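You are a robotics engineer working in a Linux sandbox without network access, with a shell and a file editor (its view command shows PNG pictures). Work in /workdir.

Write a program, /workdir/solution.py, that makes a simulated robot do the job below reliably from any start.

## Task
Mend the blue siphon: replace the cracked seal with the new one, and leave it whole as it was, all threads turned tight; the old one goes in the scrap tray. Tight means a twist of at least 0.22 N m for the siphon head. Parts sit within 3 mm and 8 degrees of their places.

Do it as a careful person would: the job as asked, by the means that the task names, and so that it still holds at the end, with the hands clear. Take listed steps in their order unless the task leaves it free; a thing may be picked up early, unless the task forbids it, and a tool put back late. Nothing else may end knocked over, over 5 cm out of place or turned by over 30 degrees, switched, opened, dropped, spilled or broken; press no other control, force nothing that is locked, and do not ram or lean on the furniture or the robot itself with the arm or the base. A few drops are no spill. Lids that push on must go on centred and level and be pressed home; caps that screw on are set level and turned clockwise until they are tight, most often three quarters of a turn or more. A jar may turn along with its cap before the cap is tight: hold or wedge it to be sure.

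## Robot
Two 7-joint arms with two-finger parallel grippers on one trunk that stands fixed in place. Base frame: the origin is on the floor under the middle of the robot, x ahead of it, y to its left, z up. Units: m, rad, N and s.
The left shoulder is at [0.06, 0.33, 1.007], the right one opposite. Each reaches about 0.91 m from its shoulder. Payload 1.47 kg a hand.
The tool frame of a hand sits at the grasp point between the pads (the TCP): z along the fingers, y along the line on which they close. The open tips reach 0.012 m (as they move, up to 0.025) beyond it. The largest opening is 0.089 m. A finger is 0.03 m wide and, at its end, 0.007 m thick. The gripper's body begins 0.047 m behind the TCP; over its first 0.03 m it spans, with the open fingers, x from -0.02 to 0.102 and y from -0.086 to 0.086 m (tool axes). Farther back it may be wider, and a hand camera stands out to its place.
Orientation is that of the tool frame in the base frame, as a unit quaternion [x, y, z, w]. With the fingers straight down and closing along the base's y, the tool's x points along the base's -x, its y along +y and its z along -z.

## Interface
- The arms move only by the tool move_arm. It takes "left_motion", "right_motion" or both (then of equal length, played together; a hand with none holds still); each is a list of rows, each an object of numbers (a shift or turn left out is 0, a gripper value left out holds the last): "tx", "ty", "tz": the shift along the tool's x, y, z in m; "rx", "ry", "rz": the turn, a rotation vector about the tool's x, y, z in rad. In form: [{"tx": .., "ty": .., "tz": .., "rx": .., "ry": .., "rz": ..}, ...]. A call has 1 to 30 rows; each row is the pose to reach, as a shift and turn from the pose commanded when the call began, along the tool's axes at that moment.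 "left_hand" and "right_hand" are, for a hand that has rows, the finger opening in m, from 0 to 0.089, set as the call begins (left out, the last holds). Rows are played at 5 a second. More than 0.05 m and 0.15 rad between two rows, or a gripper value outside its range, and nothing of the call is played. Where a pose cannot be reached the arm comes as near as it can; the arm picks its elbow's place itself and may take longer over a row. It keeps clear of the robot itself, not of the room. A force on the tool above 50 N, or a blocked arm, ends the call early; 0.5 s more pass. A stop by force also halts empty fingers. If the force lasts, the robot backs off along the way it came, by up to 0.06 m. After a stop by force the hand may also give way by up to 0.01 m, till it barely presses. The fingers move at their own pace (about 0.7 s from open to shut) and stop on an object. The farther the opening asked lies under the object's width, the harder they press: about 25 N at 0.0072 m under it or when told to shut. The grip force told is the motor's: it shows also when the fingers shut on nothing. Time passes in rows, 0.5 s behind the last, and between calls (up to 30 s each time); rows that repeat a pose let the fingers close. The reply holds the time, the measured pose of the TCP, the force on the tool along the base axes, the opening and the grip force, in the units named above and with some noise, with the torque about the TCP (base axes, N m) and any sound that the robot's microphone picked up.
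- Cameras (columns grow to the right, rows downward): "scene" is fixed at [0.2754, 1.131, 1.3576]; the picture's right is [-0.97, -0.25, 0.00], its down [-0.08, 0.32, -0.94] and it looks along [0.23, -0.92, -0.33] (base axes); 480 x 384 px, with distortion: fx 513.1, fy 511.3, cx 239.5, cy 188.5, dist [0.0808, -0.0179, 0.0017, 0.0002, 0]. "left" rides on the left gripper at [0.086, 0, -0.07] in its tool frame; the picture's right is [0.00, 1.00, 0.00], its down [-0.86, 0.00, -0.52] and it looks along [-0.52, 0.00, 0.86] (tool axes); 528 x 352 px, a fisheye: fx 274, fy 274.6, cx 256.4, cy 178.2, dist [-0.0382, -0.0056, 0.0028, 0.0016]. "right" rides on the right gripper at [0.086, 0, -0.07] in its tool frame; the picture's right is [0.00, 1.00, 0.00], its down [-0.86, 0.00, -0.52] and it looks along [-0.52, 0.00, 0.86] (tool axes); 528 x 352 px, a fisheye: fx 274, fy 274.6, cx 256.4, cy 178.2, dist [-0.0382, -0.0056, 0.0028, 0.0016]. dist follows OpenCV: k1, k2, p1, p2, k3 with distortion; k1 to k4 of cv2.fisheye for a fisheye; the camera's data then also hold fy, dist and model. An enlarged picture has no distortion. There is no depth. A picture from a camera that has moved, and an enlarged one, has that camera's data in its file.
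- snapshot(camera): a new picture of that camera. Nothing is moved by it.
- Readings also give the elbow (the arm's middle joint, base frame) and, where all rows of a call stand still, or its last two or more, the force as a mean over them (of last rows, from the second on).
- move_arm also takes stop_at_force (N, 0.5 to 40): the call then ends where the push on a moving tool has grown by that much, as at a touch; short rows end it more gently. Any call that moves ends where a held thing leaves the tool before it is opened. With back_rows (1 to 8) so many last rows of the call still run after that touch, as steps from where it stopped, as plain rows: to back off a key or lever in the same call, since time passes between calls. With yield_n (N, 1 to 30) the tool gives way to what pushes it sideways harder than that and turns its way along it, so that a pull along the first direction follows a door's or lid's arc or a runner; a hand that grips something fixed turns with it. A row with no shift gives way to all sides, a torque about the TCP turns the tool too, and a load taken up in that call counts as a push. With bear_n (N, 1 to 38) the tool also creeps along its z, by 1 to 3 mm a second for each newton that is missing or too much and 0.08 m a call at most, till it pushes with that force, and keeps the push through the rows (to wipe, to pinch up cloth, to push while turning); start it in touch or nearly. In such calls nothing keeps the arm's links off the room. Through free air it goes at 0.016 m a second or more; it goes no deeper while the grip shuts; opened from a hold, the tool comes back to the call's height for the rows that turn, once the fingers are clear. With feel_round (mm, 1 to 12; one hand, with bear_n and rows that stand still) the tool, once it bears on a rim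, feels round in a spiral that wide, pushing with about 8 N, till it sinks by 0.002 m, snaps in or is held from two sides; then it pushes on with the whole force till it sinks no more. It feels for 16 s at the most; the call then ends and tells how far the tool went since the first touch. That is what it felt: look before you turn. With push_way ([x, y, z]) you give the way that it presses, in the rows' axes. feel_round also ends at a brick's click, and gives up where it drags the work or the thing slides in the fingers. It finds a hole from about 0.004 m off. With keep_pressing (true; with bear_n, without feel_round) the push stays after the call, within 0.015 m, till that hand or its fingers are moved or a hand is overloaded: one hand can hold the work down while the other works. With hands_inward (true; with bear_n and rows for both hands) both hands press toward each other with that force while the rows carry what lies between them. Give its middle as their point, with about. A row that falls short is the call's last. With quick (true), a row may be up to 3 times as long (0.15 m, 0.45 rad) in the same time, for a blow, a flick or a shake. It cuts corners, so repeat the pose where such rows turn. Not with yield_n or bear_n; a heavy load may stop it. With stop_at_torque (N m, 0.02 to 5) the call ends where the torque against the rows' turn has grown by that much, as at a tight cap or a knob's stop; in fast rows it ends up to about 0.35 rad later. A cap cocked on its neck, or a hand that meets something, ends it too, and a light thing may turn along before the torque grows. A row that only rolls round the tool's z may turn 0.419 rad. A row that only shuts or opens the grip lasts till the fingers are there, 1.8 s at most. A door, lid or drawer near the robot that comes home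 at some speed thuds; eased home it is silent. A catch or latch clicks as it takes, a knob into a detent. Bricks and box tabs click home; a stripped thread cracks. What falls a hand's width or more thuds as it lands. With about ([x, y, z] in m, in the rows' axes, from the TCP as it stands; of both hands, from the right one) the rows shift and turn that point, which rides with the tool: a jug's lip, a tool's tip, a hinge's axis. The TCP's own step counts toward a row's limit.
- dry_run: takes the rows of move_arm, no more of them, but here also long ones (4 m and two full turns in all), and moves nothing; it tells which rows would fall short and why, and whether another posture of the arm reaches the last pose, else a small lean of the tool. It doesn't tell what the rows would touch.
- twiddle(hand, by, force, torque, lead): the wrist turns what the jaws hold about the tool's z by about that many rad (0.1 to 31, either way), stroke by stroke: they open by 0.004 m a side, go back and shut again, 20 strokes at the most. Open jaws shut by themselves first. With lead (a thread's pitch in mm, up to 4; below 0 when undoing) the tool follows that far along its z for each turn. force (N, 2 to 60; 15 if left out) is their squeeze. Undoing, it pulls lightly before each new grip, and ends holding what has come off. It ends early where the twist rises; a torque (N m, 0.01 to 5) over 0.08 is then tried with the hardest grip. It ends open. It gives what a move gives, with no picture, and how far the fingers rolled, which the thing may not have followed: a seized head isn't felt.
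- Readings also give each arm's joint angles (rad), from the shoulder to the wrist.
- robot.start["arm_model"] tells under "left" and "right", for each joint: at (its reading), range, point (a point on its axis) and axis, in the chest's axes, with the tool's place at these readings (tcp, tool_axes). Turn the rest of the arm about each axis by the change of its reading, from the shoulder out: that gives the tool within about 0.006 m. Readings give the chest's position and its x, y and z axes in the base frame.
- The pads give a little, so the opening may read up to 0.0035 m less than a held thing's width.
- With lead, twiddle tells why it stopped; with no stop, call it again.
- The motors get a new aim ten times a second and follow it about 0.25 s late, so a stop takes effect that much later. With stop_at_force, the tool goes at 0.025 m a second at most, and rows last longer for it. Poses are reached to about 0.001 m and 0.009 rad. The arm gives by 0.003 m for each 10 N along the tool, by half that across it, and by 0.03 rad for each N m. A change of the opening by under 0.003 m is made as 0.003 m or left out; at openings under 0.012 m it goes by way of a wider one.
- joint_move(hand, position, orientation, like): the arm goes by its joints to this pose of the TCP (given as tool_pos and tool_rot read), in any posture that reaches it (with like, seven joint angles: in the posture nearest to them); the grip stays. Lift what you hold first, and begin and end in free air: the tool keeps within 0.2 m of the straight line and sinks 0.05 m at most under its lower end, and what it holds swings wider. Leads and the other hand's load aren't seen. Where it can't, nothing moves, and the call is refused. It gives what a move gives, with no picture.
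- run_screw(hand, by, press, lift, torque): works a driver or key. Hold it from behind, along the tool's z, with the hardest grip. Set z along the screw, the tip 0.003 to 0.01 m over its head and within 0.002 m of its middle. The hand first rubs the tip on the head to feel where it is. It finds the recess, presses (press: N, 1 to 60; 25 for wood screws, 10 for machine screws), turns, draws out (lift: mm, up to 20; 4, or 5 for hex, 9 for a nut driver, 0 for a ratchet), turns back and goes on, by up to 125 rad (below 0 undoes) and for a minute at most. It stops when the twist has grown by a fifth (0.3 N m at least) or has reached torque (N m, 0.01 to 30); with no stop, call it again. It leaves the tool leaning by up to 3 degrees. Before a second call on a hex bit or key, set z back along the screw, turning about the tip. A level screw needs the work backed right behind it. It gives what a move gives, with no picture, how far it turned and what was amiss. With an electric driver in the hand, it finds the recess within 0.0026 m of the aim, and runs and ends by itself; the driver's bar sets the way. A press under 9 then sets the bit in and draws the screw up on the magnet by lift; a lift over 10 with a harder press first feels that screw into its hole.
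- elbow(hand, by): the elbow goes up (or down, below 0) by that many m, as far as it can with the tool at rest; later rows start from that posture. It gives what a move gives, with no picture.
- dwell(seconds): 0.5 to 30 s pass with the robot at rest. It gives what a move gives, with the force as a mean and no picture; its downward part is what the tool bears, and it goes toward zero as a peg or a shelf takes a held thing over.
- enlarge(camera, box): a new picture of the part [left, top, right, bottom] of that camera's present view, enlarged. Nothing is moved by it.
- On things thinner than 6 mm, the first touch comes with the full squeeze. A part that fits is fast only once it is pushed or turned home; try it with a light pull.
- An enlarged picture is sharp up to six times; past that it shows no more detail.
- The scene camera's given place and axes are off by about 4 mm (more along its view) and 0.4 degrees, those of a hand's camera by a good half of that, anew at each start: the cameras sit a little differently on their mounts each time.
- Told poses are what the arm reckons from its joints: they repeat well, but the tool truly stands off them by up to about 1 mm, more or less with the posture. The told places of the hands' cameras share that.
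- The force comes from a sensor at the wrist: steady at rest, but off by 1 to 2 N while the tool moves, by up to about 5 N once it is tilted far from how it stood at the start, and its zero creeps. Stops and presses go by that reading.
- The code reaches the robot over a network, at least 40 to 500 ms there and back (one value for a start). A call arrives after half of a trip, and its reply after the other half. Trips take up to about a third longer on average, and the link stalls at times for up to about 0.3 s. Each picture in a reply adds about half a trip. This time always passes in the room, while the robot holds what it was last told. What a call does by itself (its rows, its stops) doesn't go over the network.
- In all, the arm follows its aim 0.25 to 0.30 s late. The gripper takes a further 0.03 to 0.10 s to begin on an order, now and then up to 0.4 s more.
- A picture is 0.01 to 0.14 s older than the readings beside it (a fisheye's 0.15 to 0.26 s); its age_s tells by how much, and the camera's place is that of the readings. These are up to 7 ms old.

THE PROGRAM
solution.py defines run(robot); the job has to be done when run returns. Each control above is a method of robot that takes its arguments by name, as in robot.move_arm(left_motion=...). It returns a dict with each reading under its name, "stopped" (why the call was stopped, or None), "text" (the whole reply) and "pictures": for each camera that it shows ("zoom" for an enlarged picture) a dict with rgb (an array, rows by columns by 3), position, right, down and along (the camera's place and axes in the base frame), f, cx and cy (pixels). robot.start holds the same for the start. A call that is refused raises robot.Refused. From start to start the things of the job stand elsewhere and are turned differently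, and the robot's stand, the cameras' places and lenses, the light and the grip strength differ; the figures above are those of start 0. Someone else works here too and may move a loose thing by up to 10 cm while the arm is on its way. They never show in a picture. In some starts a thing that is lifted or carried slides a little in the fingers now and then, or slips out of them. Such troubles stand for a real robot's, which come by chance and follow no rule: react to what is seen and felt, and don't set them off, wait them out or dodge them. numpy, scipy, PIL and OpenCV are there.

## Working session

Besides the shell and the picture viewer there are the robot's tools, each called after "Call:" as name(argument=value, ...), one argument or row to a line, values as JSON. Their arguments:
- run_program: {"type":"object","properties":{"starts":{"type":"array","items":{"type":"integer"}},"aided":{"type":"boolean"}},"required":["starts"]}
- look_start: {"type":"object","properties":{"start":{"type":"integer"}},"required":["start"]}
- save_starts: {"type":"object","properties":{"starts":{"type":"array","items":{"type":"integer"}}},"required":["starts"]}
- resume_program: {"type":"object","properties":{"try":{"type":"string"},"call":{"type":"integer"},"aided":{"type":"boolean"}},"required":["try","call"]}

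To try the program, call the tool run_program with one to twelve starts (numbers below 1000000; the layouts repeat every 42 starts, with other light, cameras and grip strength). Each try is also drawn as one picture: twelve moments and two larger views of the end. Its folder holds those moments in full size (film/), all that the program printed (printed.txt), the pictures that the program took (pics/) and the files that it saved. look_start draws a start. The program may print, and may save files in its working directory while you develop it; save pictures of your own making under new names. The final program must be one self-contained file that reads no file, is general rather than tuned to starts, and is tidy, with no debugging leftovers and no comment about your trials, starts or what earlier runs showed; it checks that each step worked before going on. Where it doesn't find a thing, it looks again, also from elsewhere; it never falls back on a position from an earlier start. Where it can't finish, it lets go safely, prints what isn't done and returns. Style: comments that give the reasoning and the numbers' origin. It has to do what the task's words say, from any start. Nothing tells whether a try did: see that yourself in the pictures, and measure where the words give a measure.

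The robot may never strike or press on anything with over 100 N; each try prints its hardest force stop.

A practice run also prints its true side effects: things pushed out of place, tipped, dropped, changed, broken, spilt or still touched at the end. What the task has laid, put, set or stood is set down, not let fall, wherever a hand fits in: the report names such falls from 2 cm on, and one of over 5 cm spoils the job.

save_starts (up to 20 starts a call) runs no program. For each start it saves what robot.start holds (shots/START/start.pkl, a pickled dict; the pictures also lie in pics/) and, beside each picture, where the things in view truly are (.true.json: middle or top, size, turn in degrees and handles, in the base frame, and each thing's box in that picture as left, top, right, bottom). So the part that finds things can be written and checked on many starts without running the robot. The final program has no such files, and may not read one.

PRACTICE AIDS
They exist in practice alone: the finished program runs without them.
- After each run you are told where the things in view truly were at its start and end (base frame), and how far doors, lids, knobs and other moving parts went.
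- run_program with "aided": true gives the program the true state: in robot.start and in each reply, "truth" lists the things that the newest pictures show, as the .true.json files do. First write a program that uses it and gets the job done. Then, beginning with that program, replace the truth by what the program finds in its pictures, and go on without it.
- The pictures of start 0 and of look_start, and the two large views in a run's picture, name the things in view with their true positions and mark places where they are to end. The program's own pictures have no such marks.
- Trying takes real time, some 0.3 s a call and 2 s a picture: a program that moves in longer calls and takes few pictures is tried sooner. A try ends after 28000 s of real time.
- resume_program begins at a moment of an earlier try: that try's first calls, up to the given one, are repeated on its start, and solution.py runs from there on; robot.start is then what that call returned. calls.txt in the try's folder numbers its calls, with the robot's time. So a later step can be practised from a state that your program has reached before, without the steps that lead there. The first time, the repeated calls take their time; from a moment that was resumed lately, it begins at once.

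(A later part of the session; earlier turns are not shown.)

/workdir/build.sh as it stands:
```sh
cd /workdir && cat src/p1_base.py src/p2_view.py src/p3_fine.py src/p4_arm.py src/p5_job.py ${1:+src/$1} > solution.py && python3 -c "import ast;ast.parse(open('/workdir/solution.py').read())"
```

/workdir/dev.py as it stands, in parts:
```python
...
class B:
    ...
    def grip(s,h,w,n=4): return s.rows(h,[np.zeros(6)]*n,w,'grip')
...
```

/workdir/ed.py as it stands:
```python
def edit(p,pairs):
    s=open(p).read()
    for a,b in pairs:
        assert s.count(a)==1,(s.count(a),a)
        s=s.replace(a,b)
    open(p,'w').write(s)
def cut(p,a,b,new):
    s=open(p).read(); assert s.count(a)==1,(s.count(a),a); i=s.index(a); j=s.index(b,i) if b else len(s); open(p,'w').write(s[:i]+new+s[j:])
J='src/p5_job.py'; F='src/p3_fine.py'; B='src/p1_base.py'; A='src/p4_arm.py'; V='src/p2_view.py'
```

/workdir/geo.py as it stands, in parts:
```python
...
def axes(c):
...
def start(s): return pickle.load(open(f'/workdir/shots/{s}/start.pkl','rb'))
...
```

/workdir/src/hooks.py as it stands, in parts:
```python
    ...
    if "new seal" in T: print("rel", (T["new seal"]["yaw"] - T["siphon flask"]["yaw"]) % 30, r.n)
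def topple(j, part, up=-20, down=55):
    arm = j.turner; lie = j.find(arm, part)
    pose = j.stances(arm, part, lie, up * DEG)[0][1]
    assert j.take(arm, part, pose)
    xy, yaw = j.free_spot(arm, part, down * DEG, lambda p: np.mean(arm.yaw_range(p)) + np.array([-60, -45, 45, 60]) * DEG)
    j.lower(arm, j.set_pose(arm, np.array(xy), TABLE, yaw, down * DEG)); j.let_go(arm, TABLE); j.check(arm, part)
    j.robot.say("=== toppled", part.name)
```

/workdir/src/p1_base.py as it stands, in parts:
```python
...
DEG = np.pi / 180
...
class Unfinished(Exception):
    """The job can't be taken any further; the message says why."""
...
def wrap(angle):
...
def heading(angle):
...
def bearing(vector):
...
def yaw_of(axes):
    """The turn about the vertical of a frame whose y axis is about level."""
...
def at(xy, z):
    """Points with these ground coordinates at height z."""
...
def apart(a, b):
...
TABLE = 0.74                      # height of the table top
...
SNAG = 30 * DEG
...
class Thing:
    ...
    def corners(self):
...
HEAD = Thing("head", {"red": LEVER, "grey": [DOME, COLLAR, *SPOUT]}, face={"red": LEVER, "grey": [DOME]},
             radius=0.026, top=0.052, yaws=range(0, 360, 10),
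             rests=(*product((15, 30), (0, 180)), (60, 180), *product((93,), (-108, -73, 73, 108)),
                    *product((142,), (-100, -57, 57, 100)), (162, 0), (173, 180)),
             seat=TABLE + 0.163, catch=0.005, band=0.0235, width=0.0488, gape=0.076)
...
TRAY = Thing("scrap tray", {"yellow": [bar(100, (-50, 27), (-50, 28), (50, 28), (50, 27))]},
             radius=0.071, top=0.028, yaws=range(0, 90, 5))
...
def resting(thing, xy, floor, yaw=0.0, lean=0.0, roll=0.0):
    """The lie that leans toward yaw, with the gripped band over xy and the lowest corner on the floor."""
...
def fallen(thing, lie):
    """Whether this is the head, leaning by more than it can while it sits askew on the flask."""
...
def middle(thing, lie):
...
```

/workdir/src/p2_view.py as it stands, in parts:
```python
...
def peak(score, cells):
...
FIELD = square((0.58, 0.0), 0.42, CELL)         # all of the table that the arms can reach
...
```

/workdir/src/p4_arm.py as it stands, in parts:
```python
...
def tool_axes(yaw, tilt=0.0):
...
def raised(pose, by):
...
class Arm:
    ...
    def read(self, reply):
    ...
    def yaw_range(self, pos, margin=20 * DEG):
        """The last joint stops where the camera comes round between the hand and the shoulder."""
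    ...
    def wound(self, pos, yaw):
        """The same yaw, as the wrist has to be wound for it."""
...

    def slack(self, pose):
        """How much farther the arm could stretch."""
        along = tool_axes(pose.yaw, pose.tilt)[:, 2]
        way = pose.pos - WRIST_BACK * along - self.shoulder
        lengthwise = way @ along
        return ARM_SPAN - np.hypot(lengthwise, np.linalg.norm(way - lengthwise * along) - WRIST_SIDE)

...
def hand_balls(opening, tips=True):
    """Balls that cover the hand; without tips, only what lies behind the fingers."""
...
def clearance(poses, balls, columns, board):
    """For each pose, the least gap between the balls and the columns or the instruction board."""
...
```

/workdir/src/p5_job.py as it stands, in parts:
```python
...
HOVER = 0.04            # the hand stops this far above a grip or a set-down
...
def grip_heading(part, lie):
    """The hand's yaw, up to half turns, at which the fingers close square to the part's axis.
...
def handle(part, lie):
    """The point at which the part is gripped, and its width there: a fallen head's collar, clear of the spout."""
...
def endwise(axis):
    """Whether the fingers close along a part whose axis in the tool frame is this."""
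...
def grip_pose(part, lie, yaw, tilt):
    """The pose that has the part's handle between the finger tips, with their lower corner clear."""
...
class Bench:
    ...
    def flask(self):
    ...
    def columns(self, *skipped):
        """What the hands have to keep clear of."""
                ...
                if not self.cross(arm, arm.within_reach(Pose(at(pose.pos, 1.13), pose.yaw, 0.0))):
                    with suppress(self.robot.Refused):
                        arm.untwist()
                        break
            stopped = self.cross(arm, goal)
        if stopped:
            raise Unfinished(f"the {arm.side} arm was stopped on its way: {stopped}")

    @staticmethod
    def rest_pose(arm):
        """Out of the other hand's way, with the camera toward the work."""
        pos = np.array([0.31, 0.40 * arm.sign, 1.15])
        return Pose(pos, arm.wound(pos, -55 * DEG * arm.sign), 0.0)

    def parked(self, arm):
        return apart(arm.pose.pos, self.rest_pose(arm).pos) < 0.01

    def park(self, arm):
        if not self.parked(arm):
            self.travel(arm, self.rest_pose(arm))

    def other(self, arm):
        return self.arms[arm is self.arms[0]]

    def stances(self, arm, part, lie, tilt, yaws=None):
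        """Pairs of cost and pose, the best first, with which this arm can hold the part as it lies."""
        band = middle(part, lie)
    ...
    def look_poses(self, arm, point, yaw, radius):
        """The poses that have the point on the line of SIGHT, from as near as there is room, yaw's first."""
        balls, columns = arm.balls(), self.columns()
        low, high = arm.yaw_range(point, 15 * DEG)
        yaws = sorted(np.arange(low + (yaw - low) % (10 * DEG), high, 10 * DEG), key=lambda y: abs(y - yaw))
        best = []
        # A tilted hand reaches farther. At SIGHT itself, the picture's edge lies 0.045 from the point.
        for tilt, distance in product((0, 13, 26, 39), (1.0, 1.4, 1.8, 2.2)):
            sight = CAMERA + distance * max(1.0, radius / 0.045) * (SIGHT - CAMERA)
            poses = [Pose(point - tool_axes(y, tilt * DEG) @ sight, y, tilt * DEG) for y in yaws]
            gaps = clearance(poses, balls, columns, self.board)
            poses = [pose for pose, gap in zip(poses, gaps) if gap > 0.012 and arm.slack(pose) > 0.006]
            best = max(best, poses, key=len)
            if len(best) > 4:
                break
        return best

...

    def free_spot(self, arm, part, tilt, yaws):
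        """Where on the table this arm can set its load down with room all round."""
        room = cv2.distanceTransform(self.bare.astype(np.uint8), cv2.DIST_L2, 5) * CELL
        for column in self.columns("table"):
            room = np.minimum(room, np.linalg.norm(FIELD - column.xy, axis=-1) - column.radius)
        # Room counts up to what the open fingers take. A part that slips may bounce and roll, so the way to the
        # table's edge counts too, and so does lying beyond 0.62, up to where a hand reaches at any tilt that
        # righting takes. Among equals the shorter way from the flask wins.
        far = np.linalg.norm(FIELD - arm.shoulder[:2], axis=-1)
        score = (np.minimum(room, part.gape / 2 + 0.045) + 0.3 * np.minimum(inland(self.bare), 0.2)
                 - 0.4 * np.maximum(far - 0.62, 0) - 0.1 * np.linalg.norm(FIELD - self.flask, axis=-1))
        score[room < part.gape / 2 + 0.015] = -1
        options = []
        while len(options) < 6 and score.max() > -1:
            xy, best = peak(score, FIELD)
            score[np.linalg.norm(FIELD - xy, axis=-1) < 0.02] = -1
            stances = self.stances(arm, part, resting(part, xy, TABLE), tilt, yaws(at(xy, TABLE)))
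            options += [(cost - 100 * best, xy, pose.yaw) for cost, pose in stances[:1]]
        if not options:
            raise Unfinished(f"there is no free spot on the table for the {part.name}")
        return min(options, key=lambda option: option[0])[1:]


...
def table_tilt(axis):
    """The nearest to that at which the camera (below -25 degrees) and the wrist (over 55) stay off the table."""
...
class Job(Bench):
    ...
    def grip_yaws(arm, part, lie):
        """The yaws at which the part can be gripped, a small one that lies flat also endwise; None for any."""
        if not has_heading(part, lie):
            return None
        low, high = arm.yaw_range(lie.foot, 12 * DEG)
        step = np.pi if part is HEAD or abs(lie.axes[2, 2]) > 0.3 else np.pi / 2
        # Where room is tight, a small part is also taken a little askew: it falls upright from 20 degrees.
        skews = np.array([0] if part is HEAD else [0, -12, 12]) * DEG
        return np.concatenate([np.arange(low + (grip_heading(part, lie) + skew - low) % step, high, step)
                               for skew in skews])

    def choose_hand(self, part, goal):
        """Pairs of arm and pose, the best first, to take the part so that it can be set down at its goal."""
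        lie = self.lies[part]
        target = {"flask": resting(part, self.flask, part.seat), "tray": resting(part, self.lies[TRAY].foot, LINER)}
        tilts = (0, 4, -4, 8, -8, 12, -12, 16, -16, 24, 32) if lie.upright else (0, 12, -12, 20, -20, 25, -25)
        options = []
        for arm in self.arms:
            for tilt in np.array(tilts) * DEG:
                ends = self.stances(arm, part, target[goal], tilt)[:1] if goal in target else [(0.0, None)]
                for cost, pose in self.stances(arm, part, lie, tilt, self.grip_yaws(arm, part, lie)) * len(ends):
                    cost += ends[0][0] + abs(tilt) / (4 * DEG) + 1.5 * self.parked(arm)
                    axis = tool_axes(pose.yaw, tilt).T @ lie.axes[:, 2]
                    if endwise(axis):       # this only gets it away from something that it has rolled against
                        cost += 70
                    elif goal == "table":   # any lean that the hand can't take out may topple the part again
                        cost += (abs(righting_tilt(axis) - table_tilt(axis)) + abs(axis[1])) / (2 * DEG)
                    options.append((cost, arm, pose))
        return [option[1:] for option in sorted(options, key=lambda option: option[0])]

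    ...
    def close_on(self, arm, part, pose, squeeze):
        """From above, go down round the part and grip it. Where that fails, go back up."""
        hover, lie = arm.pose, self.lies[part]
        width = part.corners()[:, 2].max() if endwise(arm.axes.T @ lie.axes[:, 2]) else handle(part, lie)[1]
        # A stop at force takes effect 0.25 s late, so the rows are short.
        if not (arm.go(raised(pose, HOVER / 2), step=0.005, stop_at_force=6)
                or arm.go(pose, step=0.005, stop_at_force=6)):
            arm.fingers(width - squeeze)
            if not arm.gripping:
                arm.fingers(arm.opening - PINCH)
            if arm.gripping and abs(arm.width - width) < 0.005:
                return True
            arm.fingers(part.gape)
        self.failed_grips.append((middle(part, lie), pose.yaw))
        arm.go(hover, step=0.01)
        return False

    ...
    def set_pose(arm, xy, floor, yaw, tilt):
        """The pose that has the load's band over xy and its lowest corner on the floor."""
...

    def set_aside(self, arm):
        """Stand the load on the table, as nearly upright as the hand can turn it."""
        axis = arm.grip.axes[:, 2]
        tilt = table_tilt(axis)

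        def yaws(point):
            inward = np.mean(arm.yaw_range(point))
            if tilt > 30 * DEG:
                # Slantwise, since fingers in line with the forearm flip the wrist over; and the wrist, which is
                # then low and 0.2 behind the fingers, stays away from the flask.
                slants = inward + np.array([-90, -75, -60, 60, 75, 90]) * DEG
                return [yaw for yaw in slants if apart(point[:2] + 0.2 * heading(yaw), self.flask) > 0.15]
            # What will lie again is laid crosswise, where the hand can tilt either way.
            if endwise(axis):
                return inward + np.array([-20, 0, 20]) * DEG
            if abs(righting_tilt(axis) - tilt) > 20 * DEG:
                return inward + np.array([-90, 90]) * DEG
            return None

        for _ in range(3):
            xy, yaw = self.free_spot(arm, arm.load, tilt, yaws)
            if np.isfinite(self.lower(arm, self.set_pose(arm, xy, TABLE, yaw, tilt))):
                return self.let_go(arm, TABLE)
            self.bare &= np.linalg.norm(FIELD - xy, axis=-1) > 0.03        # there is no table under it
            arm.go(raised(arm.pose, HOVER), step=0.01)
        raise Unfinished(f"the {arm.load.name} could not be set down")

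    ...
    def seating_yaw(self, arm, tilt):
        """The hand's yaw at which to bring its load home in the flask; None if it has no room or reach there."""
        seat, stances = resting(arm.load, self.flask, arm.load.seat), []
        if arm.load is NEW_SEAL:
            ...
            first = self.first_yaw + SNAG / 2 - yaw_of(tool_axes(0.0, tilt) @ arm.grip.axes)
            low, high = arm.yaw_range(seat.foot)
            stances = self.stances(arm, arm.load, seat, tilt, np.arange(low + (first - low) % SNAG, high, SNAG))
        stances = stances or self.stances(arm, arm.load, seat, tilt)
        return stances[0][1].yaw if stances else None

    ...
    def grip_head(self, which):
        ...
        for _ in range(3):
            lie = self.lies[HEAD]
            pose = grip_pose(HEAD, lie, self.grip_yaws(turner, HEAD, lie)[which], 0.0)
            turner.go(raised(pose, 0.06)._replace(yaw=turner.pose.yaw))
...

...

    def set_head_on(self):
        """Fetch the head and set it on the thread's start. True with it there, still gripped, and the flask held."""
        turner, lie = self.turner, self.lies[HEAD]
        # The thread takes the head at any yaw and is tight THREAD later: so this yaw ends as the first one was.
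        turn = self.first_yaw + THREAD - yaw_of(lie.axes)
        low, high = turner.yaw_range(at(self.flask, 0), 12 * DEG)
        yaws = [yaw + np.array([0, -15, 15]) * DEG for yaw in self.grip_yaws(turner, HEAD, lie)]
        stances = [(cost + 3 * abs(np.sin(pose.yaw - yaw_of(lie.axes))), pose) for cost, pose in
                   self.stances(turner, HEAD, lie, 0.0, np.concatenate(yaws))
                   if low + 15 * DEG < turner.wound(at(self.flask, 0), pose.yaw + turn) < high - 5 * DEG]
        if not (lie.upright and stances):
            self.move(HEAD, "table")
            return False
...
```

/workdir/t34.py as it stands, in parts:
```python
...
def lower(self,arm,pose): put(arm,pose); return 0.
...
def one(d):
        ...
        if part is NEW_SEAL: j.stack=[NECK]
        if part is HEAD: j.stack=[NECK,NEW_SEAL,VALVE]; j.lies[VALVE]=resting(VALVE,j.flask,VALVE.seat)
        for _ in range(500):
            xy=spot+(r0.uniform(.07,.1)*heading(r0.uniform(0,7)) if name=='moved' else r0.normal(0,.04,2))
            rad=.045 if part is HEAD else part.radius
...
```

```bash
cd /workdir; cp -r src old/src_v5c; python3 - <<'EOF'
from ed import *
edit(A,[('''    def slack(self, pose):''','''    def yaws_like(self, pos, yaw, step, margin=20 * DEG):
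        """The yaws within that range that differ from this one by whole steps."""
        low, high = self.yaw_range(pos, margin)
        return np.arange(low + (yaw - low) % step, high, step)

    def slack(self, pose):''')])
edit(J,[
('''        low, high = arm.yaw_range(point, 15 * DEG)
        yaws = sorted(np.arange(low + (yaw - low) % (10 * DEG), high, 10 * DEG), key=lambda y: abs(y - yaw))
''','''        yaws = sorted(arm.yaws_like(point, yaw, 10 * DEG, 15 * DEG), key=lambda y: abs(y - yaw))
'''),
('''    def free_spot(self, arm, part, tilt, yaws):
        """Where on the table this arm can set its load down with room all round."""
''','''    def free_spots(self, arm, part):
        """Pairs of cost and place, the best first, where this arm can set the part down with room all round."""
'''),
('''        options = []
        while len(options) < 6 and score.max() > -1:
            xy, best = peak(score, FIELD)
            score[np.linalg.norm(FIELD - xy, axis=-1) < 0.02] = -1
            stances = self.stances(arm, part, resting(part, xy, TABLE), tilt, yaws(at(xy, TABLE)))
            options += [(cost - 100 * best, xy, pose.yaw) for cost, pose in stances[:1]]
        if not options:
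            raise Unfinished(f"there is no free spot on the table for the {part.name}")
        return min(options, key=lambda option: option[0])[1:]
''','''        while score.max() > -1:
            xy, best = peak(score, FIELD)
            score[np.linalg.norm(FIELD - xy, axis=-1) < 0.025] = -1
            yield -100 * best, xy
'''),
('''        low, high = arm.yaw_range(lie.foot, 12 * DEG)
        step = np.pi if part is HEAD or abs(lie.axes[2, 2]) > 0.3 else np.pi / 2
        # Where room is tight, a small part is also taken a little askew: it falls upright from 20 degrees.
        skews = np.array([0] if part is HEAD else [0, -12, 12]) * DEG
        return np.concatenate([np.arange(low + (grip_heading(part, lie) + skew - low) % step, high, step)
                               for skew in skews])
''','''        step = np.pi if part is HEAD or abs(lie.axes[2, 2]) > 0.3 else np.pi / 2
        # Where room or reach is tight, it's also taken a little askew. A small part falls upright from a lean
        # of 20 degrees, and the head's lever stays between the fingers up to 18.
        skews = np.array([0] if fallen(part, lie) else [0, -15, 15] if part is HEAD else [0, -12, 12]) * DEG
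        return np.concatenate([arm.yaws_like(lie.foot, grip_heading(part, lie) + skew, step, 12 * DEG)
                               for skew in skews])
'''),
('''                    if endwise(axis):       # this''','''                    if part is HEAD:
                        cost += 3 * abs(np.sin(pose.yaw - grip_heading(part, lie)))
                    if endwise(axis):       # this'''),
('''            low, high = arm.yaw_range(seat.foot)
            stances = self.stances(arm, arm.load, seat, tilt, np.arange(low + (first - low) % SNAG, high, SNAG))
''','''            stances = self.stances(arm, arm.load, seat, tilt, arm.yaws_like(seat.foot, first, SNAG))
'''),
('''self.grip_yaws(turner, HEAD, lie)[which], 0.0)''','''turner.yaws_like(lie.foot, yaw_of(lie.axes), np.pi, 12 * DEG)[which], 0.0)'''),
('''    def set_head_on(self):
        """Fetch the head and set it on the thread's start. True with it there, still gripped, and the flask held."""
        turner, lie = self.turner, self.lies[HEAD]
''','''    def head_stances(self, lie):
        """Pairs of cost and pose with which the turner can take the standing head and set it on the thread."""
        turner = self.turner
'''),
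('''        yaws = [yaw + np.array([0, -15, 15]) * DEG for yaw in self.grip_yaws(turner, HEAD, lie)]
        stances = [(cost + 3 * abs(np.sin(pose.yaw - yaw_of(lie.axes))), pose) for cost, pose in
                   self.stances(turner, HEAD, lie, 0.0, np.concatenate(yaws))
                   if low + 15 * DEG < turner.wound(at(self.flask, 0), pose.yaw + turn) < high - 5 * DEG]
        if not (lie.upright and stances):
''','''        return [(cost + 3 * abs(np.sin(pose.yaw - yaw_of(lie.axes))), pose)
                for cost, pose in self.stances(turner, HEAD, lie, 0.0, self.grip_yaws(turner, HEAD, lie))
                if low + 15 * DEG < turner.wound(at(self.flask, 0), pose.yaw + turn) < high - 5 * DEG]

    def set_head_on(self):
        """Fetch the head and set it on the thread's start. True with it there, still gripped, and the flask held."""
        turner, lie = self.turner, self.lies[HEAD]
        stances = self.head_stances(lie)
        if not (lie.upright and stances):
'''),
])
cut(J,'    def set_aside(self, arm):','            if np.isfinite(self.lower(arm, self.set_pose(arm, xy, TABLE','''    def next_grip_cost(self, part, xy, axes):
        """What it will cost to go on with a part that is let go over xy with these axes."""
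        if axes[2, 2] < np.cos(20 * DEG):
            # It will lie again, and has to be taken by a hand that is tilted as far as it goes toward its foot.
            toward = bearing(axes[:, 2])
            lie = resting(part, xy, TABLE, toward, 90 * DEG, 90 * DEG)
            stances = [stance for arm in self.arms for stance in
                       self.stances(arm, part, lie, -25 * DEG, arm.yaws_like(lie.foot, toward + np.pi, 2 * np.pi))]
        elif part is HEAD:
            stances = self.head_stances(resting(part, xy, TABLE, yaw_of(axes)))
        else:
            return 0.0
        return min((cost for cost, pose in stances), default=10.0)

    def set_down_place(self, arm, tilt):
        """The place on the table and the hand's yaw that suit setting the load down now and taking it later."""
        part, least, place = arm.load, np.inf, None
        for base, xy in self.free_spots(arm, part):
            if base > least:
                break
            yaws = None
            if tilt > 30 * DEG:
                # Slantwise, since fingers in line with the forearm flip the wrist over; and the wrist, which is
                # then low and 0.2 behind the fingers, stays away from the flask.
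                slants = np.mean(arm.yaw_range(at(xy, TABLE))) + np.array([-90, -75, -60, 60, 75, 90]) * DEG
                yaws = [yaw for yaw in slants if apart(xy + 0.2 * heading(yaw), self.flask) > 0.15]
            for cost, pose in self.stances(arm, part, resting(part, xy, TABLE), tilt, yaws):
                if base + cost < least:
                    cost += self.next_grip_cost(part, xy, tool_axes(pose.yaw, tilt) @ arm.grip.axes)
                if base + cost < least:
                    least, place = base + cost, (xy, pose.yaw)
        if place is None:
            raise Unfinished(f"there is no free spot on the table for the {part.name}")
        return place

    def set_aside(self, arm):
        """Stand the load on the table, as nearly upright as the hand can turn it."""
        tilt = table_tilt(arm.grip.axes[:, 2])
        for _ in range(3):
            xy, yaw = self.set_down_place(arm, tilt)
''')
EOF
sh build.sh hooks.py; time python3 t34.py 'runs/06[3-8]_start1??'
```

```text
valve {2: 50, 1: 55, 3: 1, 'neither hand h': 4} tmax 0.8
    neither hand h 067_start150 90 [582.0, 100.0]  0.0
    neither hand h 067_start153 133 [693.0, -180.0]  0.0
    neither hand h 068_start155 133 [580.0, 22.0]  0.0
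    neither hand h 068_start164 133 [534.0, -158.0]  0.0
seal {1: 30, 2: 25} tmax 0.5
head {2: 36, 1: 19} tmax 0.2
moved {0: 138, 1: 27} tmax 0.5
real	0m31.290s
user	0m57.230s
sys	0m1.630s
```

```bash
cd /workdir; cat > t35.py <<'EOF'
from t34 import *
import t34
_ch=Job.choose_hand
def ch(self,part,goal):
    o=_ch(self,part,goal)
    if not o and goal=='table':
        lie=self.lies[part]; m=middle(part,lie)
        print(part.name,'at',m*1000,'head',bearing(lie.axes[:,2])/DEG,'flask',(self.flask-m[:2])*1000,'HEAD',(self.lies[HEAD].foot-m)[:2]*1000,'tray',(self.lies[TRAY].foot-m)[:2]*1000,'board',(self.board-m[0])*1000)
        for arm in self.arms:
            best=[]
            for yaw in np.arange(*arm.yaw_range(m,12*DEG),6*DEG):
                for tilt in (-25,-12,0,12,25,35,45,55):
                    p=grip_pose(part,lie,yaw,tilt*DEG)
                    g=clearance([p],hand_balls(part.gape,tips=False),self.columns(part),self.board)[0]; s=min(arm.slack(p),arm.slack(raised(p,HOVER)))
                    if g>0.003 and s>.006: best.append((round(g*1000),round(wrap(yaw-bearing(lie.axes[:,2]))/DEG),tilt))
            print('  ',arm.side,sorted(best,key=lambda b:(abs(b[2]),b[1]))[:40])
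    return o
Job.choose_hand=ch
for d in ('067_start150','067_start153','068_start155','068_start164'): one('runs/'+d)
EOF
python3 t35.py
```

```text
valve at [581.6 100.3 750.2] head 134.0878640661523 flask [-50.1  45.4] HEAD [ 78.9 -99.7] tray [108.2  55.2] board 222.3767250750577
   left [(6, -32, -12), (6, 22, -12), (6, 28, -12), (7, 34, -12), (5, 40, -12), (3, -32, -25), (8, 22, -25), (4, 28, -25), (4, -110, 35), (4, -104, 35), (14, -104, 45), (8, -98, 45), (9, 106, 45), (4, 112, 45), (9, -92, 55), (4, -86, 55), (5, 94, 55), (11, 100, 55), (18, 106, 55), (11, 112, 55), (3, 118, 55)]
   right [(4, -35, -12), (4, 19, -12), (6, 25, -12), (7, 31, -12), (7, 37, -12), (6, 103, 45), (8, 109, 45), (8, 97, 55), (15, 103, 55), (15, 109, 55), (7, 115, 55)]
valve at [581.6 100.3 750.2] head 134.0878640661523 flask [-50.1  45.4] HEAD [ 78.9 -99.7] tray [108.2  55.2] board 222.3767250750577
   left [(6, -32, -12), (6, 22, -12), (6, 28, -12), (7, 34, -12), (5, 40, -12), (3, -32, -25), (8, 22, -25), (4, 28, -25), (4, -110, 35), (4, -104, 35), (14, -104, 45), (8, -98, 45), (9, 106, 45), (4, 112, 45), (9, -92, 55), (4, -86, 55), (5, 94, 55), (11, 100, 55), (18, 106, 55), (11, 112, 55), (3, 118, 55)]
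   right [(4, -35, -12), (4, 19, -12), (6, 25, -12), (7, 31, -12), (7, 37, -12), (6, 103, 45), (8, 109, 45), (8, 97, 55), (15, 103, 55), (15, 109, 55), (7, 115, 55)]
valve at [ 693.1 -180.   751.8] head 9.151447178919963 flask [-88.   44.9] HEAD [-89.2 -88.3] tray [-242.1   76.4] board 54.93777388865595
   left []
   right [(5, -86, 0), (3, 16, 0), (5, 94, 0), (9, 100, 0), (14, 106, 0), (15, 112, 0), (11, 118, 0), (8, 124, 0), (6, 130, 0), (3, 136, 0), (6, -104, 12), (11, -98, 12), (16, -92, 12), (10, -86, 12), (5, -80, 12), (13, 16, 12), (14, 22, 12), (9, 28, 12), (4, 34, 12), (6, 76, -12), (11, 82, -12), (16, 88, -12), (21, 94, -12), (24, 100, -12), (19, 106, -12), (10, 112, -12), (8, -116, 25), (14, -110, 25), (20, -104, 25), (23, -98, 25), (20, -92, 25), (18, -86, 25), (16, -80, 25), (14, -74, 25), (12, -68, 25), (9, -62, 25), (6, 76, -25), (18, 82, -25), (20, 88, -25), (18, 94, -25)]
valve at [ 693.1 -180.   751.8] head 9.151447178919963 flask [-88.   44.9] HEAD [-89.2 -88.3] tray [-242.1   76.4] board 54.93777388865595
   left []
   right [(5, -86, 0), (3, 16, 0), (5, 94, 0), (9, 100, 0), (14, 106, 0), (15, 112, 0), (11, 118, 0), (8, 124, 0), (6, 130, 0), (3, 136, 0), (6, -104, 12), (11, -98, 12), (16, -92, 12), (10, -86, 12), (5, -80, 12), (13, 16, 12), (14, 22, 12), (9, 28, 12), (4, 34, 12), (6, 76, -12), (11, 82, -12), (16, 88, -12), (21, 94, -12), (24, 100, -12), (19, 106, -12), (10, 112, -12), (8, -116, 25), (14, -110, 25), (20, -104, 25), (23, -98, 25), (20, -92, 25), (18, -86, 25), (16, -80, 25), (14, -74, 25), (12, -68, 25), (9, -62, 25), (6, 76, -25), (18, 82, -25), (20, 88, -25), (18, 94, -25)]
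valve at [579.9  21.5 751.8] head 84.63901231971221 flask [26.1 60.9] HEAD [-51.7 -62.4] tray [159.4  83. ] board 296.1273958237346
   left []
   right [(6, -129, 35), (8, -135, 45), (15, -129, 45), (11, -123, 45), (7, -141, 55), (15, -135, 55), (23, -129, 55)]
valve at [579.9  21.5 751.8] head 84.63901231971221 flask [26.1 60.9] HEAD [-51.7 -62.4] tray [159.4  83. ] board 296.1273958237346
   left []
   right [(6, -129, 35), (8, -135, 45), (15, -129, 45), (11, -123, 45), (7, -141, 55), (15, -135, 55), (23, -129, 55)]
valve at [ 533.9 -158.   751.8] head -145.63841371753722 flask [-81.3 146.8] HEAD [ 30.2 -62.3] tray [106.  66.] board 190.13744643179743
   left [(4, -116, 0), (5, -110, 0), (6, -104, 0), (6, -98, 0), (6, -92, 0), (6, -86, 0), (7, -80, 0), (8, -74, 0), (11, -68, 0), (15, -62, 0), (12, -56, 0), (8, -50, 0), (6, -44, 0), (3, -38, 0), (4, 64, 0), (5, 70, 0), (7, 76, 0), (9, 82, 0), (19, 112, 0), (15, 118, 0), (12, 124, 0), (8, 130, 0), (6, 136, 0), (3, 142, 0), (4, -134, 12), (6, -128, 12), (9, -122, 12), (11, -116, 12), (14, -110, 12), (16, -104, 12), (19, -98, 12), (21, -92, 12), (22, -86, 12), (22, -80, 12), (22, -74, 12), (23, -68, 12), (25, -62, 12), (25, -56, 12), (21, -50, 12), (16, -44, 12)]
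   right [(4, -116, 0), (5, -110, 0), (6, -104, 0), (6, -98, 0), (6, -92, 0), (6, -86, 0), (7, -80, 0), (8, -74, 0), (11, -68, 0), (15, -62, 0), (12, -56, 0), (9, -50, 0), (6, -44, 0), (3, -38, 0), (4, 64, 0), (5, 70, 0), (7, 76, 0), (9, 82, 0), (12, 88, 0), (14, 94, 0), (16, 100, 0), (19, 106, 0), (19, 112, 0), (15, 118, 0), (12, 124, 0), (9, 130, 0), (6, 136, 0), (3, 142, 0), (4, -134, 12), (6, -128, 12), (9, -122, 12), (11, -116, 12), (13, -110, 12), (16, -104, 12), (19, -98, 12), (21, -92, 12), (22, -86, 12), (22, -80, 12), (22, -74, 12), (5, -68, -12)]
valve at [ 533.9 -158.   751.8] head -145.63841371753722 flask [-81.3 146.8] HEAD [ 30.2 -62.3] tray [106.  66.] board 190.13744643179743
   left [(4, -116, 0), (5, -110, 0), (6, -104, 0), (6, -98, 0), (6, -92, 0), (6, -86, 0), (7, -80, 0), (8, -74, 0), (11, -68, 0), (15, -62, 0), (12, -56, 0), (8, -50, 0), (6, -44, 0), (3, -38, 0), (4, 64, 0), (5, 70, 0), (7, 76, 0), (9, 82, 0), (19, 112, 0), (15, 118, 0), (12, 124, 0), (8, 130, 0), (6, 136, 0), (3, 142, 0), (4, -134, 12), (6, -128, 12), (9, -122, 12), (11, -116, 12), (14, -110, 12), (16, -104, 12), (19, -98, 12), (21, -92, 12), (22, -86, 12), (22, -80, 12), (22, -74, 12), (23, -68, 12), (25, -62, 12), (25, -56, 12), (21, -50, 12), (16, -44, 12)]
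   right [(4, -116, 0), (5, -110, 0), (6, -104, 0), (6, -98, 0), (6, -92, 0), (6, -86, 0), (7, -80, 0), (8, -74, 0), (11, -68, 0), (15, -62, 0), (12, -56, 0), (9, -50, 0), (6, -44, 0), (3, -38, 0), (4, 64, 0), (5, 70, 0), (7, 76, 0), (9, 82, 0), (12, 88, 0), (14, 94, 0), (16, 100, 0), (19, 106, 0), (19, 112, 0), (15, 118, 0), (12, 124, 0), (9, 130, 0), (6, 136, 0), (3, 142, 0), (4, -134, 12), (6, -128, 12), (9, -122, 12), (11, -116, 12), (13, -110, 12), (16, -104, 12), (19, -98, 12), (21, -92, 12), (22, -86, 12), (22, -80, 12), (22, -74, 12), (5, -68, -12)]
```

```bash
cd /workdir; python3 - <<'EOF'
from ed import *
cut(J,'    @staticmethod\n    def grip_yaws','    def choose_hand','''    @staticmethod
    def grip_yaws(arm, part, lie):
        """The yaws at which the part can be gripped: square to its axis, and askew in case room or reach is tight."""
        if part is not HEAD:
            return arm.yaws_like(lie.foot, grip_heading(part, lie), 10 * DEG, 12 * DEG) if not lie.upright else None
        # The lever stays between the fingers up to 18 degrees off.
        skews = np.array([0] if fallen(part, lie) else [0, -15, 15]) * DEG
        return np.concatenate([arm.yaws_like(lie.foot, grip_heading(part, lie) + skew, np.pi, 12 * DEG)
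                               for skew in skews])

''')
edit(J,[('''(0, 12, -12, 20, -20, 25, -25)''','''(0, 12, -12, 20, -20, 25, -25, 35)'''),
('''        width = part.corners()[:, 2].max() if endwise(arm.axes.T @ lie.axes[:, 2]) else handle(part, lie)[1]
''','''        width = handle(part, lie)[1]
        if endwise(arm.axes.T @ lie.axes[:, 2]):
            width = np.ptp(lie.place(part.corners()) @ arm.axes[:, 1])
''')])
EOF
grep -n "has_heading" src/*.py; sh build.sh hooks.py; time python3 t34.py 'runs/06[3-8]_start1??'
```

```text
src/p5_job.py:15:def has_heading(part, lie):
src/p5_job.py:437:            turn = wrap(grip_heading(part, lie) - grip_heading(part, before)) * has_heading(part, lie)
valve {2: 55, 1: 53, 3: 2} tmax 0.9
seal {1: 31, 2: 24} tmax 0.6
head {2: 36, 1: 19} tmax 0.2
moved {0: 138, 1: 27} tmax 0.5
real	0m39.015s
user	1m10.300s
sys	0m1.940s
```

```bash
cd /workdir; ls -d runs/*_start* | wc -l; ls runs/*/state_*.pkl | cut -d/ -f2 | sort -u | wc -l; nproc; time python3 t34.py 'runs/0[56][0-9]_start*' 2>&1 | tail -30
```

```text
234
143
2
valve {2: 95, 1: 119, 3: 2} tmax 1.1
seal {2: 50, 1: 58} tmax 0.7
head {2: 79, 1: 29} tmax 0.8
moved {0: 249, 1: 75} tmax 0.8
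real	1m24.883s
user	2m17.355s
sys	0m4.150s
```

```bash
cd /workdir; cat src/x_drop.py; grep -n "free_spot\b" src/*.py; python3 - <<'EOF'
s=open('/workdir/src/hooks.py').read()
i=s.index('def topple')
open('/workdir/src/hooks.py','w').write(s[:i])
EOF
sh build.sh hooks.py
```

```text
# ======== experiment: let parts fall from carrying height ========
RNG, TODO = [], {}
_play = Arm.play
def play(self, poses, opening=None, **options):
    part = self.load
    if part and not options and part.name in TODO and len(poses) >= 4 and poses[-1].pos[2] > 0.93 and self.pose.pos[2] < 0.86 + 0.2 * (part is OLD_SEAL) and apart(poses[-1].pos, JOB[0].flask) > 0.06:
        del TODO[part.name]
        k = int(RNG[0].integers(len(poses) // 2, len(poses)))
        _play(self, poses[:k])
        self.robot.say("=== drop", part.name, self.pos * 1000)
        try: _play(self, poses[k:], self.width + 0.003)
        except Dropped: raise
        self.fingers(self.width + 0.006)
        raise Dropped("let go")
    return _play(self, poses, opening, **options)
Arm.play = play
JOB = []
_survey = Bench.survey
def survey(self):
    JOB.append(self); RNG.append(np.random.default_rng(int(abs(self.robot.start["left_tool_pos"][0]) * 1e4)))
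    TODO.update({n: 1 for n in ("head", "valve", "new seal", "cracked seal")}); _survey(self)
Bench.survey = survey
_recover = Job.recover
def recover(self):
    part = next(a.load for a in self.arms if a.load)
    try: _recover(self)
    finally:
        t = self.robot.truth.get(TRUE_NAME[part.name], {})
        l = self.lies.get(part)
        print("drop", part.name, self.robot.n, t.get("centre"), t.get("tilt"), "| seen", l and np.round(middle(part, l) * 1000), l and round(np.arccos(np.clip(l.axes[2, 2], -1, 1)) / DEG))
Job.recover = recover
src/hooks.py:119:    xy, yaw = j.free_spot(arm, part, down * DEG, lambda p: np.mean(arm.yaw_range(p)) + np.array([-60, -45, 45, 60]) * DEG)
src/x_top.py:13:    xy, yaw = j.free_spot(arm, part, 55 * DEG, lambda p: [y for y in np.mean(arm.yaw_range(p)) + np.array([-90, -75, -60, 60, 75, 90]) * DEG if apart(p[:2] + 0.2 * heading(y), j.flask) > 0.15])
src/x_top.py:22:    xy, yaw = j.free_spot(arm, HEAD, down, lambda p: [y for y in np.mean(arm.yaw_range(p)) + np.array([-90, -75, -60, 60, 75, 90]) * DEG if apart(p[:2] + 0.2 * heading(y), j.flask) > 0.15])
```

Call:
run_program(
  starts=[157,159,166,167,168,169,170,171,172,173,174,175],
)

```text
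start 157: the program ran to its end; ended at 748 s after 416 calls; force stops 0; side effects: none; picture: runs/069_start157/film.png
truly, at the start (base frame, m): siphon flask middle [0.547, 0.075, 0.829], turned -55.0 degrees; new seal middle [0.597, -0.15, 0.753], turned -85.0 degrees; siphon head middle [0.547, 0.075, 0.938], turned -55.0 degrees; scrap top [0.74, 0.105, 0.744], turned -90.0 degrees
truly, at the end (base frame, m): siphon flask middle [0.548, 0.075, 0.829], turned -59.0 degrees; new seal middle [0.548, 0.075, 0.92], turned -98.0 degrees; brass valve middle [0.548, 0.076, 0.936], turned -59.0 degrees; siphon head middle [0.548, 0.074, 0.938], turned -58.0 degrees; cracked seal middle [0.741, 0.105, 0.753], turned -56.0 degrees; scrap top [0.74, 0.105, 0.744], turned -90.0 degrees
The siphon is mended.

start 159: the program ran to its end; ended at 600 s after 322 calls; force stops 0; side effects: none; picture: runs/069_start159/film.png
truly, at the start (base frame, m): siphon flask middle [0.5, -0.03, 0.829], turned -119.0 degrees; new seal middle [0.543, -0.209, 0.753], turned -63.0 degrees; siphon head middle [0.5, -0.031, 0.938], turned -119.0 degrees; scrap top [0.671, -0.05, 0.744], turned 178.0 degrees
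truly, at the end (base frame, m): siphon flask middle [0.5, -0.031, 0.829], turned -120.0 degrees; new seal middle [0.501, -0.031, 0.92], turned -73.0 degrees; brass valve middle [0.501, -0.031, 0.936], turned -90.0 degrees; siphon head middle [0.5, -0.031, 0.938], turned -123.0 degrees; cracked seal middle [0.671, -0.05, 0.753], turned -148.0 degrees; scrap top [0.671, -0.05, 0.744], turned 178.0 degrees; grate bar middle [0.484, -0.38, 0.757], turned 0.0 degrees; grate bar middle [0.52, -0.38, 0.757], turned 0.0 degrees
The siphon is mended.

start 166: the program ran to its end; ended at 970 s after 482 calls; force stops 0; side effects: none; picture: runs/069_start166/film.png
truly, at the start (base frame, m): siphon flask middle [0.588, 0.114, 0.829], turned -64.0 degrees; new seal middle [0.547, -0.041, 0.753], turned -83.0 degrees; siphon head middle [0.589, 0.114, 0.938], turned -64.0 degrees; scrap top [0.74, 0.155, 0.744], turned -90.0 degrees; spares dish middle [0.547, -0.041, 0.746], turned -83.0 degrees; grate bar middle [0.534, -0.28, 0.757], turned 0.0 degrees; grate bar middle [0.57, -0.28, 0.757], turned 0.0 degrees
truly, at the end (base frame, m): siphon flask middle [0.587, 0.114, 0.829], turned -60.0 degrees; new seal middle [0.587, 0.114, 0.92], turned -80.0 degrees; brass valve middle [0.587, 0.115, 0.936], turned 116.0 degrees; siphon head middle [0.587, 0.113, 0.938], turned -66.0 degrees; cracked seal middle [0.74, 0.155, 0.753], turned -62.0 degrees; scrap top [0.74, 0.155, 0.744], turned -90.0 degrees
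The siphon is mended.

start 167: the program ran to its end; ended at 647 s after 344 calls; force stops 0; side effects: none; picture: runs/069_start167/film.png
truly, at the start (base frame, m): siphon flask middle [0.562, 0.03, 0.829], turned -60.0 degrees; new seal middle [0.516, -0.109, 0.753], turned -106.0 degrees; siphon head middle [0.563, 0.03, 0.938], turned -60.0 degrees; scrap top [0.69, 0.155, 0.744], turned -90.0 degrees
truly, at the end (base frame, m): siphon flask middle [0.56, 0.03, 0.829], turned -60.0 degrees; new seal middle [0.56, 0.03, 0.92], turned -105.0 degrees; brass valve middle [0.559, 0.03, 0.936], turned -120.0 degrees; siphon head middle [0.56, 0.03, 0.938], turned -60.0 degrees; cracked seal middle [0.69, 0.154, 0.753], turned -65.0 degrees; scrap top [0.69, 0.155, 0.744], turned -90.0 degrees; firebrick middle [0.478, -0.433, 0.751], turned 0.0 degrees; grate bar middle [0.484, -0.28, 0.757], turned 0.0 degrees; firebrick middle [0.478, -0.519, 0.751], turned 0.0 degrees
The siphon is mended.

start 168: the program ran to its end; ended at 638 s after 326 calls; force stops 0; side effects: none; picture: runs/069_start168/film.png
truly, at the start (base frame, m): siphon flask middle [0.612, 0.015, 0.829], turned -98.0 degrees; new seal middle [0.502, -0.105, 0.753], turned -85.0 degrees; siphon head middle [0.612, 0.015, 0.938], turned -98.0 degrees; scrap top [0.69, 0.155, 0.744], turned -90.0 degrees
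truly, at the end (base frame, m): siphon flask middle [0.611, 0.015, 0.829], turned -98.0 degrees; new seal middle [0.612, 0.015, 0.92], turned -85.0 degrees; brass valve middle [0.612, 0.016, 0.936], turned -18.0 degrees; siphon head middle [0.611, 0.015, 0.938], turned -97.0 degrees; cracked seal middle [0.691, 0.154, 0.753], turned -93.0 degrees; scrap top [0.69, 0.155, 0.744], turned -90.0 degrees; firebrick middle [0.478, -0.433, 0.751], turned 0.0 degrees; grate bar middle [0.484, -0.28, 0.757], turned 0.0 degrees; firebrick middle [0.478, -0.519, 0.751], turned 0.0 degrees
The siphon is mended.

start 169: the program ran to its end; ended at 617 s after 331 calls; force stops 0; side effects: none; picture: runs/069_start169/film.png
truly, at the start (base frame, m): siphon flask middle [0.473, 0.045, 0.829], turned -103.0 degrees; new seal middle [0.465, -0.098, 0.753], turned -83.0 degrees; siphon head middle [0.473, 0.045, 0.938], turned -103.0 degrees; scrap top [0.64, 0.055, 0.744], turned -90.0 degrees; spares dish middle [0.465, -0.098, 0.746], turned -83.0 degrees
truly, at the end (base frame, m): siphon flask middle [0.473, 0.046, 0.829], turned -99.0 degrees; new seal middle [0.473, 0.046, 0.92], turned -88.0 degrees; brass valve middle [0.473, 0.046, 0.936], turned -169.0 degrees; siphon head middle [0.473, 0.045, 0.938], turned -109.0 degrees; cracked seal middle [0.64, 0.054, 0.753], turned -99.0 degrees; scrap top [0.64, 0.055, 0.744], turned -90.0 degrees; grate bar middle [0.434, -0.38, 0.757], turned 0.0 degrees; grate bar middle [0.47, -0.38, 0.757], turned 0.0 degrees; firebrick middle [0.428, -0.533, 0.751], turned 0.0 degrees; grate bar middle [0.506, -0.38, 0.757], turned 0.0 degrees
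The siphon is mended.

start 170: the program ran to its end; ended at 887 s after 452 calls; force stops 0; side effects: none; picture: runs/069_start170/film.png
truly, at the start (base frame, m): siphon flask middle [0.5, 0.188, 0.829], turned -52.0 degrees; new seal middle [0.607, -0.04, 0.753], turned -94.0 degrees; siphon head middle [0.501, 0.187, 0.938], turned -52.0 degrees; scrap top [0.69, 0.205, 0.744], turned -90.0 degrees
truly, at the end (base frame, m): siphon flask middle [0.5, 0.188, 0.829], turned -54.0 degrees; new seal middle [0.5, 0.188, 0.92], turned -103.0 degrees; brass valve middle [0.5, 0.189, 0.936], turned -133.0 degrees; siphon head middle [0.5, 0.188, 0.938], turned -51.0 degrees; cracked seal middle [0.691, 0.205, 0.753], turned -60.0 degrees; scrap top [0.69, 0.205, 0.744], turned -90.0 degrees; firebrick middle [0.478, -0.383, 0.751], turned 0.0 degrees; firebrick middle [0.478, -0.469, 0.751], turned 0.0 degrees
The siphon is mended.

start 171: the program ran to its end; ended at 491 s after 254 calls; force stops 0; side effects: none; picture: runs/069_start171/film.png
truly, at the start (base frame, m): siphon flask middle [0.525, -0.004, 0.829], turned -96.0 degrees; new seal middle [0.655, -0.091, 0.753], turned -58.0 degrees; siphon head middle [0.525, -0.004, 0.938], turned -96.0 degrees; scrap top [0.69, 0.105, 0.744], turned -90.0 degrees; grate bar middle [0.484, -0.33, 0.757], turned 0.0 degrees
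truly, at the end (base frame, m): siphon flask middle [0.738, 0.016, 0.781], turned -91.0 degrees; new seal middle [0.655, -0.094, 0.753], turned -57.0 degrees; brass valve middle [0.662, -0.218, 0.75], turned 46.0 degrees; siphon head middle [0.532, -0.159, 0.775], turned -50.0 degrees; cracked seal middle [0.731, -0.329, 0.777], turned -91.0 degrees; scrap top [0.697, 0.118, 0.744], turned -96.0 degrees; grate bar middle [0.484, -0.33, 0.757], turned 0.0 degrees; firebrick middle [0.478, -0.483, 0.751], turned 0.0 degrees
Stopped: the left arm was stopped on its way: the arm fell short.
Not done: the cracked seal into the scrap tray; the new seal into the flask; the valve into the new seal; the head back on, tight.

start 172: the program ran to its end; ended at 607 s after 338 calls; force stops 0; side effects: none; picture: runs/069_start172/film.png
truly, at the start (base frame, m): siphon flask middle [0.514, 0.133, 0.829], turned -105.0 degrees; new seal middle [0.448, -0.107, 0.753], turned -103.0 degrees; siphon head middle [0.514, 0.133, 0.938], turned -105.0 degrees; scrap top [0.64, 0.155, 0.744], turned -90.0 degrees; spares dish middle [0.448, -0.107, 0.746], turned -103.0 degrees
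truly, at the end (base frame, m): siphon flask middle [0.513, 0.133, 0.829], turned -104.0 degrees; new seal middle [0.513, 0.133, 0.92], turned -83.0 degrees; brass valve middle [0.512, 0.133, 0.936], turned 105.0 degrees; siphon head middle [0.513, 0.132, 0.938], turned -105.0 degrees; cracked seal middle [0.64, 0.154, 0.753], turned -86.0 degrees; scrap top [0.64, 0.155, 0.744], turned -90.0 degrees; firebrick middle [0.428, -0.433, 0.751], turned 0.0 degrees; grate bar middle [0.434, -0.28, 0.757], turned 0.0 degrees; firebrick middle [0.428, -0.519, 0.751], turned 0.0 degrees; grate bar middle [0.47, -0.28, 0.757], turned 0.0 degrees
The siphon is mended.

start 173: the program ran to its end; ended at 893 s after 416 calls; force stops 0; side effects: none; picture: runs/069_start173/film.png
truly, at the start (base frame, m): siphon flask middle [0.515, 0.063, 0.829], turned -113.0 degrees; new seal middle [0.661, -0.113, 0.753], turned -63.0 degrees; siphon head middle [0.515, 0.063, 0.938], turned -113.0 degrees; scrap top [0.658, 0.035, 0.744], turned 66.0 degrees; grate bar middle [0.484, -0.33, 0.757], turned 0.0 degrees; grate bar middle [0.52, -0.33, 0.757], turned 0.0 degrees
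truly, at the end (base frame, m): siphon flask middle [0.515, 0.063, 0.829], turned -114.0 degrees; new seal middle [0.515, 0.063, 0.92], turned -38.0 degrees; brass valve middle [0.574, 0.068, 0.75], turned 3.0 degrees; siphon head middle [0.523, -0.07, 0.775], turned 143.0 degrees; cracked seal middle [0.659, 0.034, 0.753], turned -110.0 degrees; scrap top [0.658, 0.035, 0.744], turned 66.0 degrees; grate bar middle [0.484, -0.33, 0.757], turned 0.0 degrees; firebrick middle [0.478, -0.483, 0.751], turned 0.0 degrees; grate bar middle [0.52, -0.33, 0.757], turned 0.0 degrees
Stopped: the valve is nowhere to be seen.
Not done: the valve into the new seal; the head back on, tight.

start 174: the program ran to its end; ended at 590 s after 330 calls; force stops 0; side effects: none; picture: runs/069_start174/film.png
truly, at the start (base frame, m): siphon flask middle [0.479, -0.048, 0.829], turned -84.0 degrees; new seal middle [0.498, -0.223, 0.753], turned -77.0 degrees; siphon head middle [0.479, -0.048, 0.938], turned -84.0 degrees; scrap top [0.685, -0.124, 0.744], turned -20.0 degrees
truly, at the end (base frame, m): siphon flask middle [0.478, -0.048, 0.829], turned -82.0 degrees; new seal middle [0.479, -0.048, 0.92], turned -67.0 degrees; brass valve middle [0.479, -0.048, 0.936], turned 137.0 degrees; siphon head middle [0.479, -0.048, 0.938], turned -84.0 degrees; cracked seal middle [0.686, -0.125, 0.753], turned -78.0 degrees; scrap top [0.685, -0.124, 0.744], turned -20.0 degrees; grate bar middle [0.484, -0.43, 0.757], turned 0.0 degrees; grate bar middle [0.52, -0.43, 0.757], turned 0.0 degrees
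The siphon is mended.

start 175: the program ran to its end; ended at 598 s after 337 calls; force stops 0; side effects: none; picture: runs/069_start175/film.png
truly, at the start (base frame, m): siphon flask middle [0.454, -0.025, 0.829], turned -114.0 degrees; new seal middle [0.389, -0.193, 0.753], turned -105.0 degrees; siphon head middle [0.453, -0.026, 0.938], turned -114.0 degrees; scrap top [0.59, 0.005, 0.744], turned -90.0 degrees; spares dish middle [0.389, -0.193, 0.746], turned -105.0 degrees; grate bar middle [0.384, -0.43, 0.757], turned 0.0 degrees; grate bar middle [0.42, -0.43, 0.757], turned 0.0 degrees; grate bar middle [0.456, -0.43, 0.757], turned 0.0 degrees; grate bar middle [0.492, -0.43, 0.757], turned 0.0 degrees; grate bar middle [0.528, -0.43, 0.757], turned 0.0 degrees; bar rest middle [0.51, -0.43, 0.746], turned -90.0 degrees; grate bar middle [0.564, -0.43, 0.757], turned 0.0 degrees; grate bar middle [0.6, -0.43, 0.757], turned 0.0 degrees
truly, at the end (base frame, m): siphon flask middle [0.454, -0.026, 0.829], turned -116.0 degrees; new seal middle [0.454, -0.025, 0.92], turned -100.0 degrees; brass valve middle [0.454, -0.026, 0.936], turned -102.0 degrees; siphon head middle [0.454, -0.026, 0.938], turned -116.0 degrees; cracked seal middle [0.591, 0.005, 0.753], turned -110.0 degrees; scrap top [0.59, 0.005, 0.744], turned -90.0 degrees; grate bar middle [0.384, -0.43, 0.757], turned 0.0 degrees; grate bar middle [0.42, -0.43, 0.757], turned 0.0 degrees; grate bar middle [0.456, -0.43, 0.757], turned 0.0 degrees; grate bar middle [0.492, -0.43, 0.757], turned 0.0 degrees; firebrick middle [0.378, -0.583, 0.751], turned 0.0 degrees
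The siphon is mended.
```

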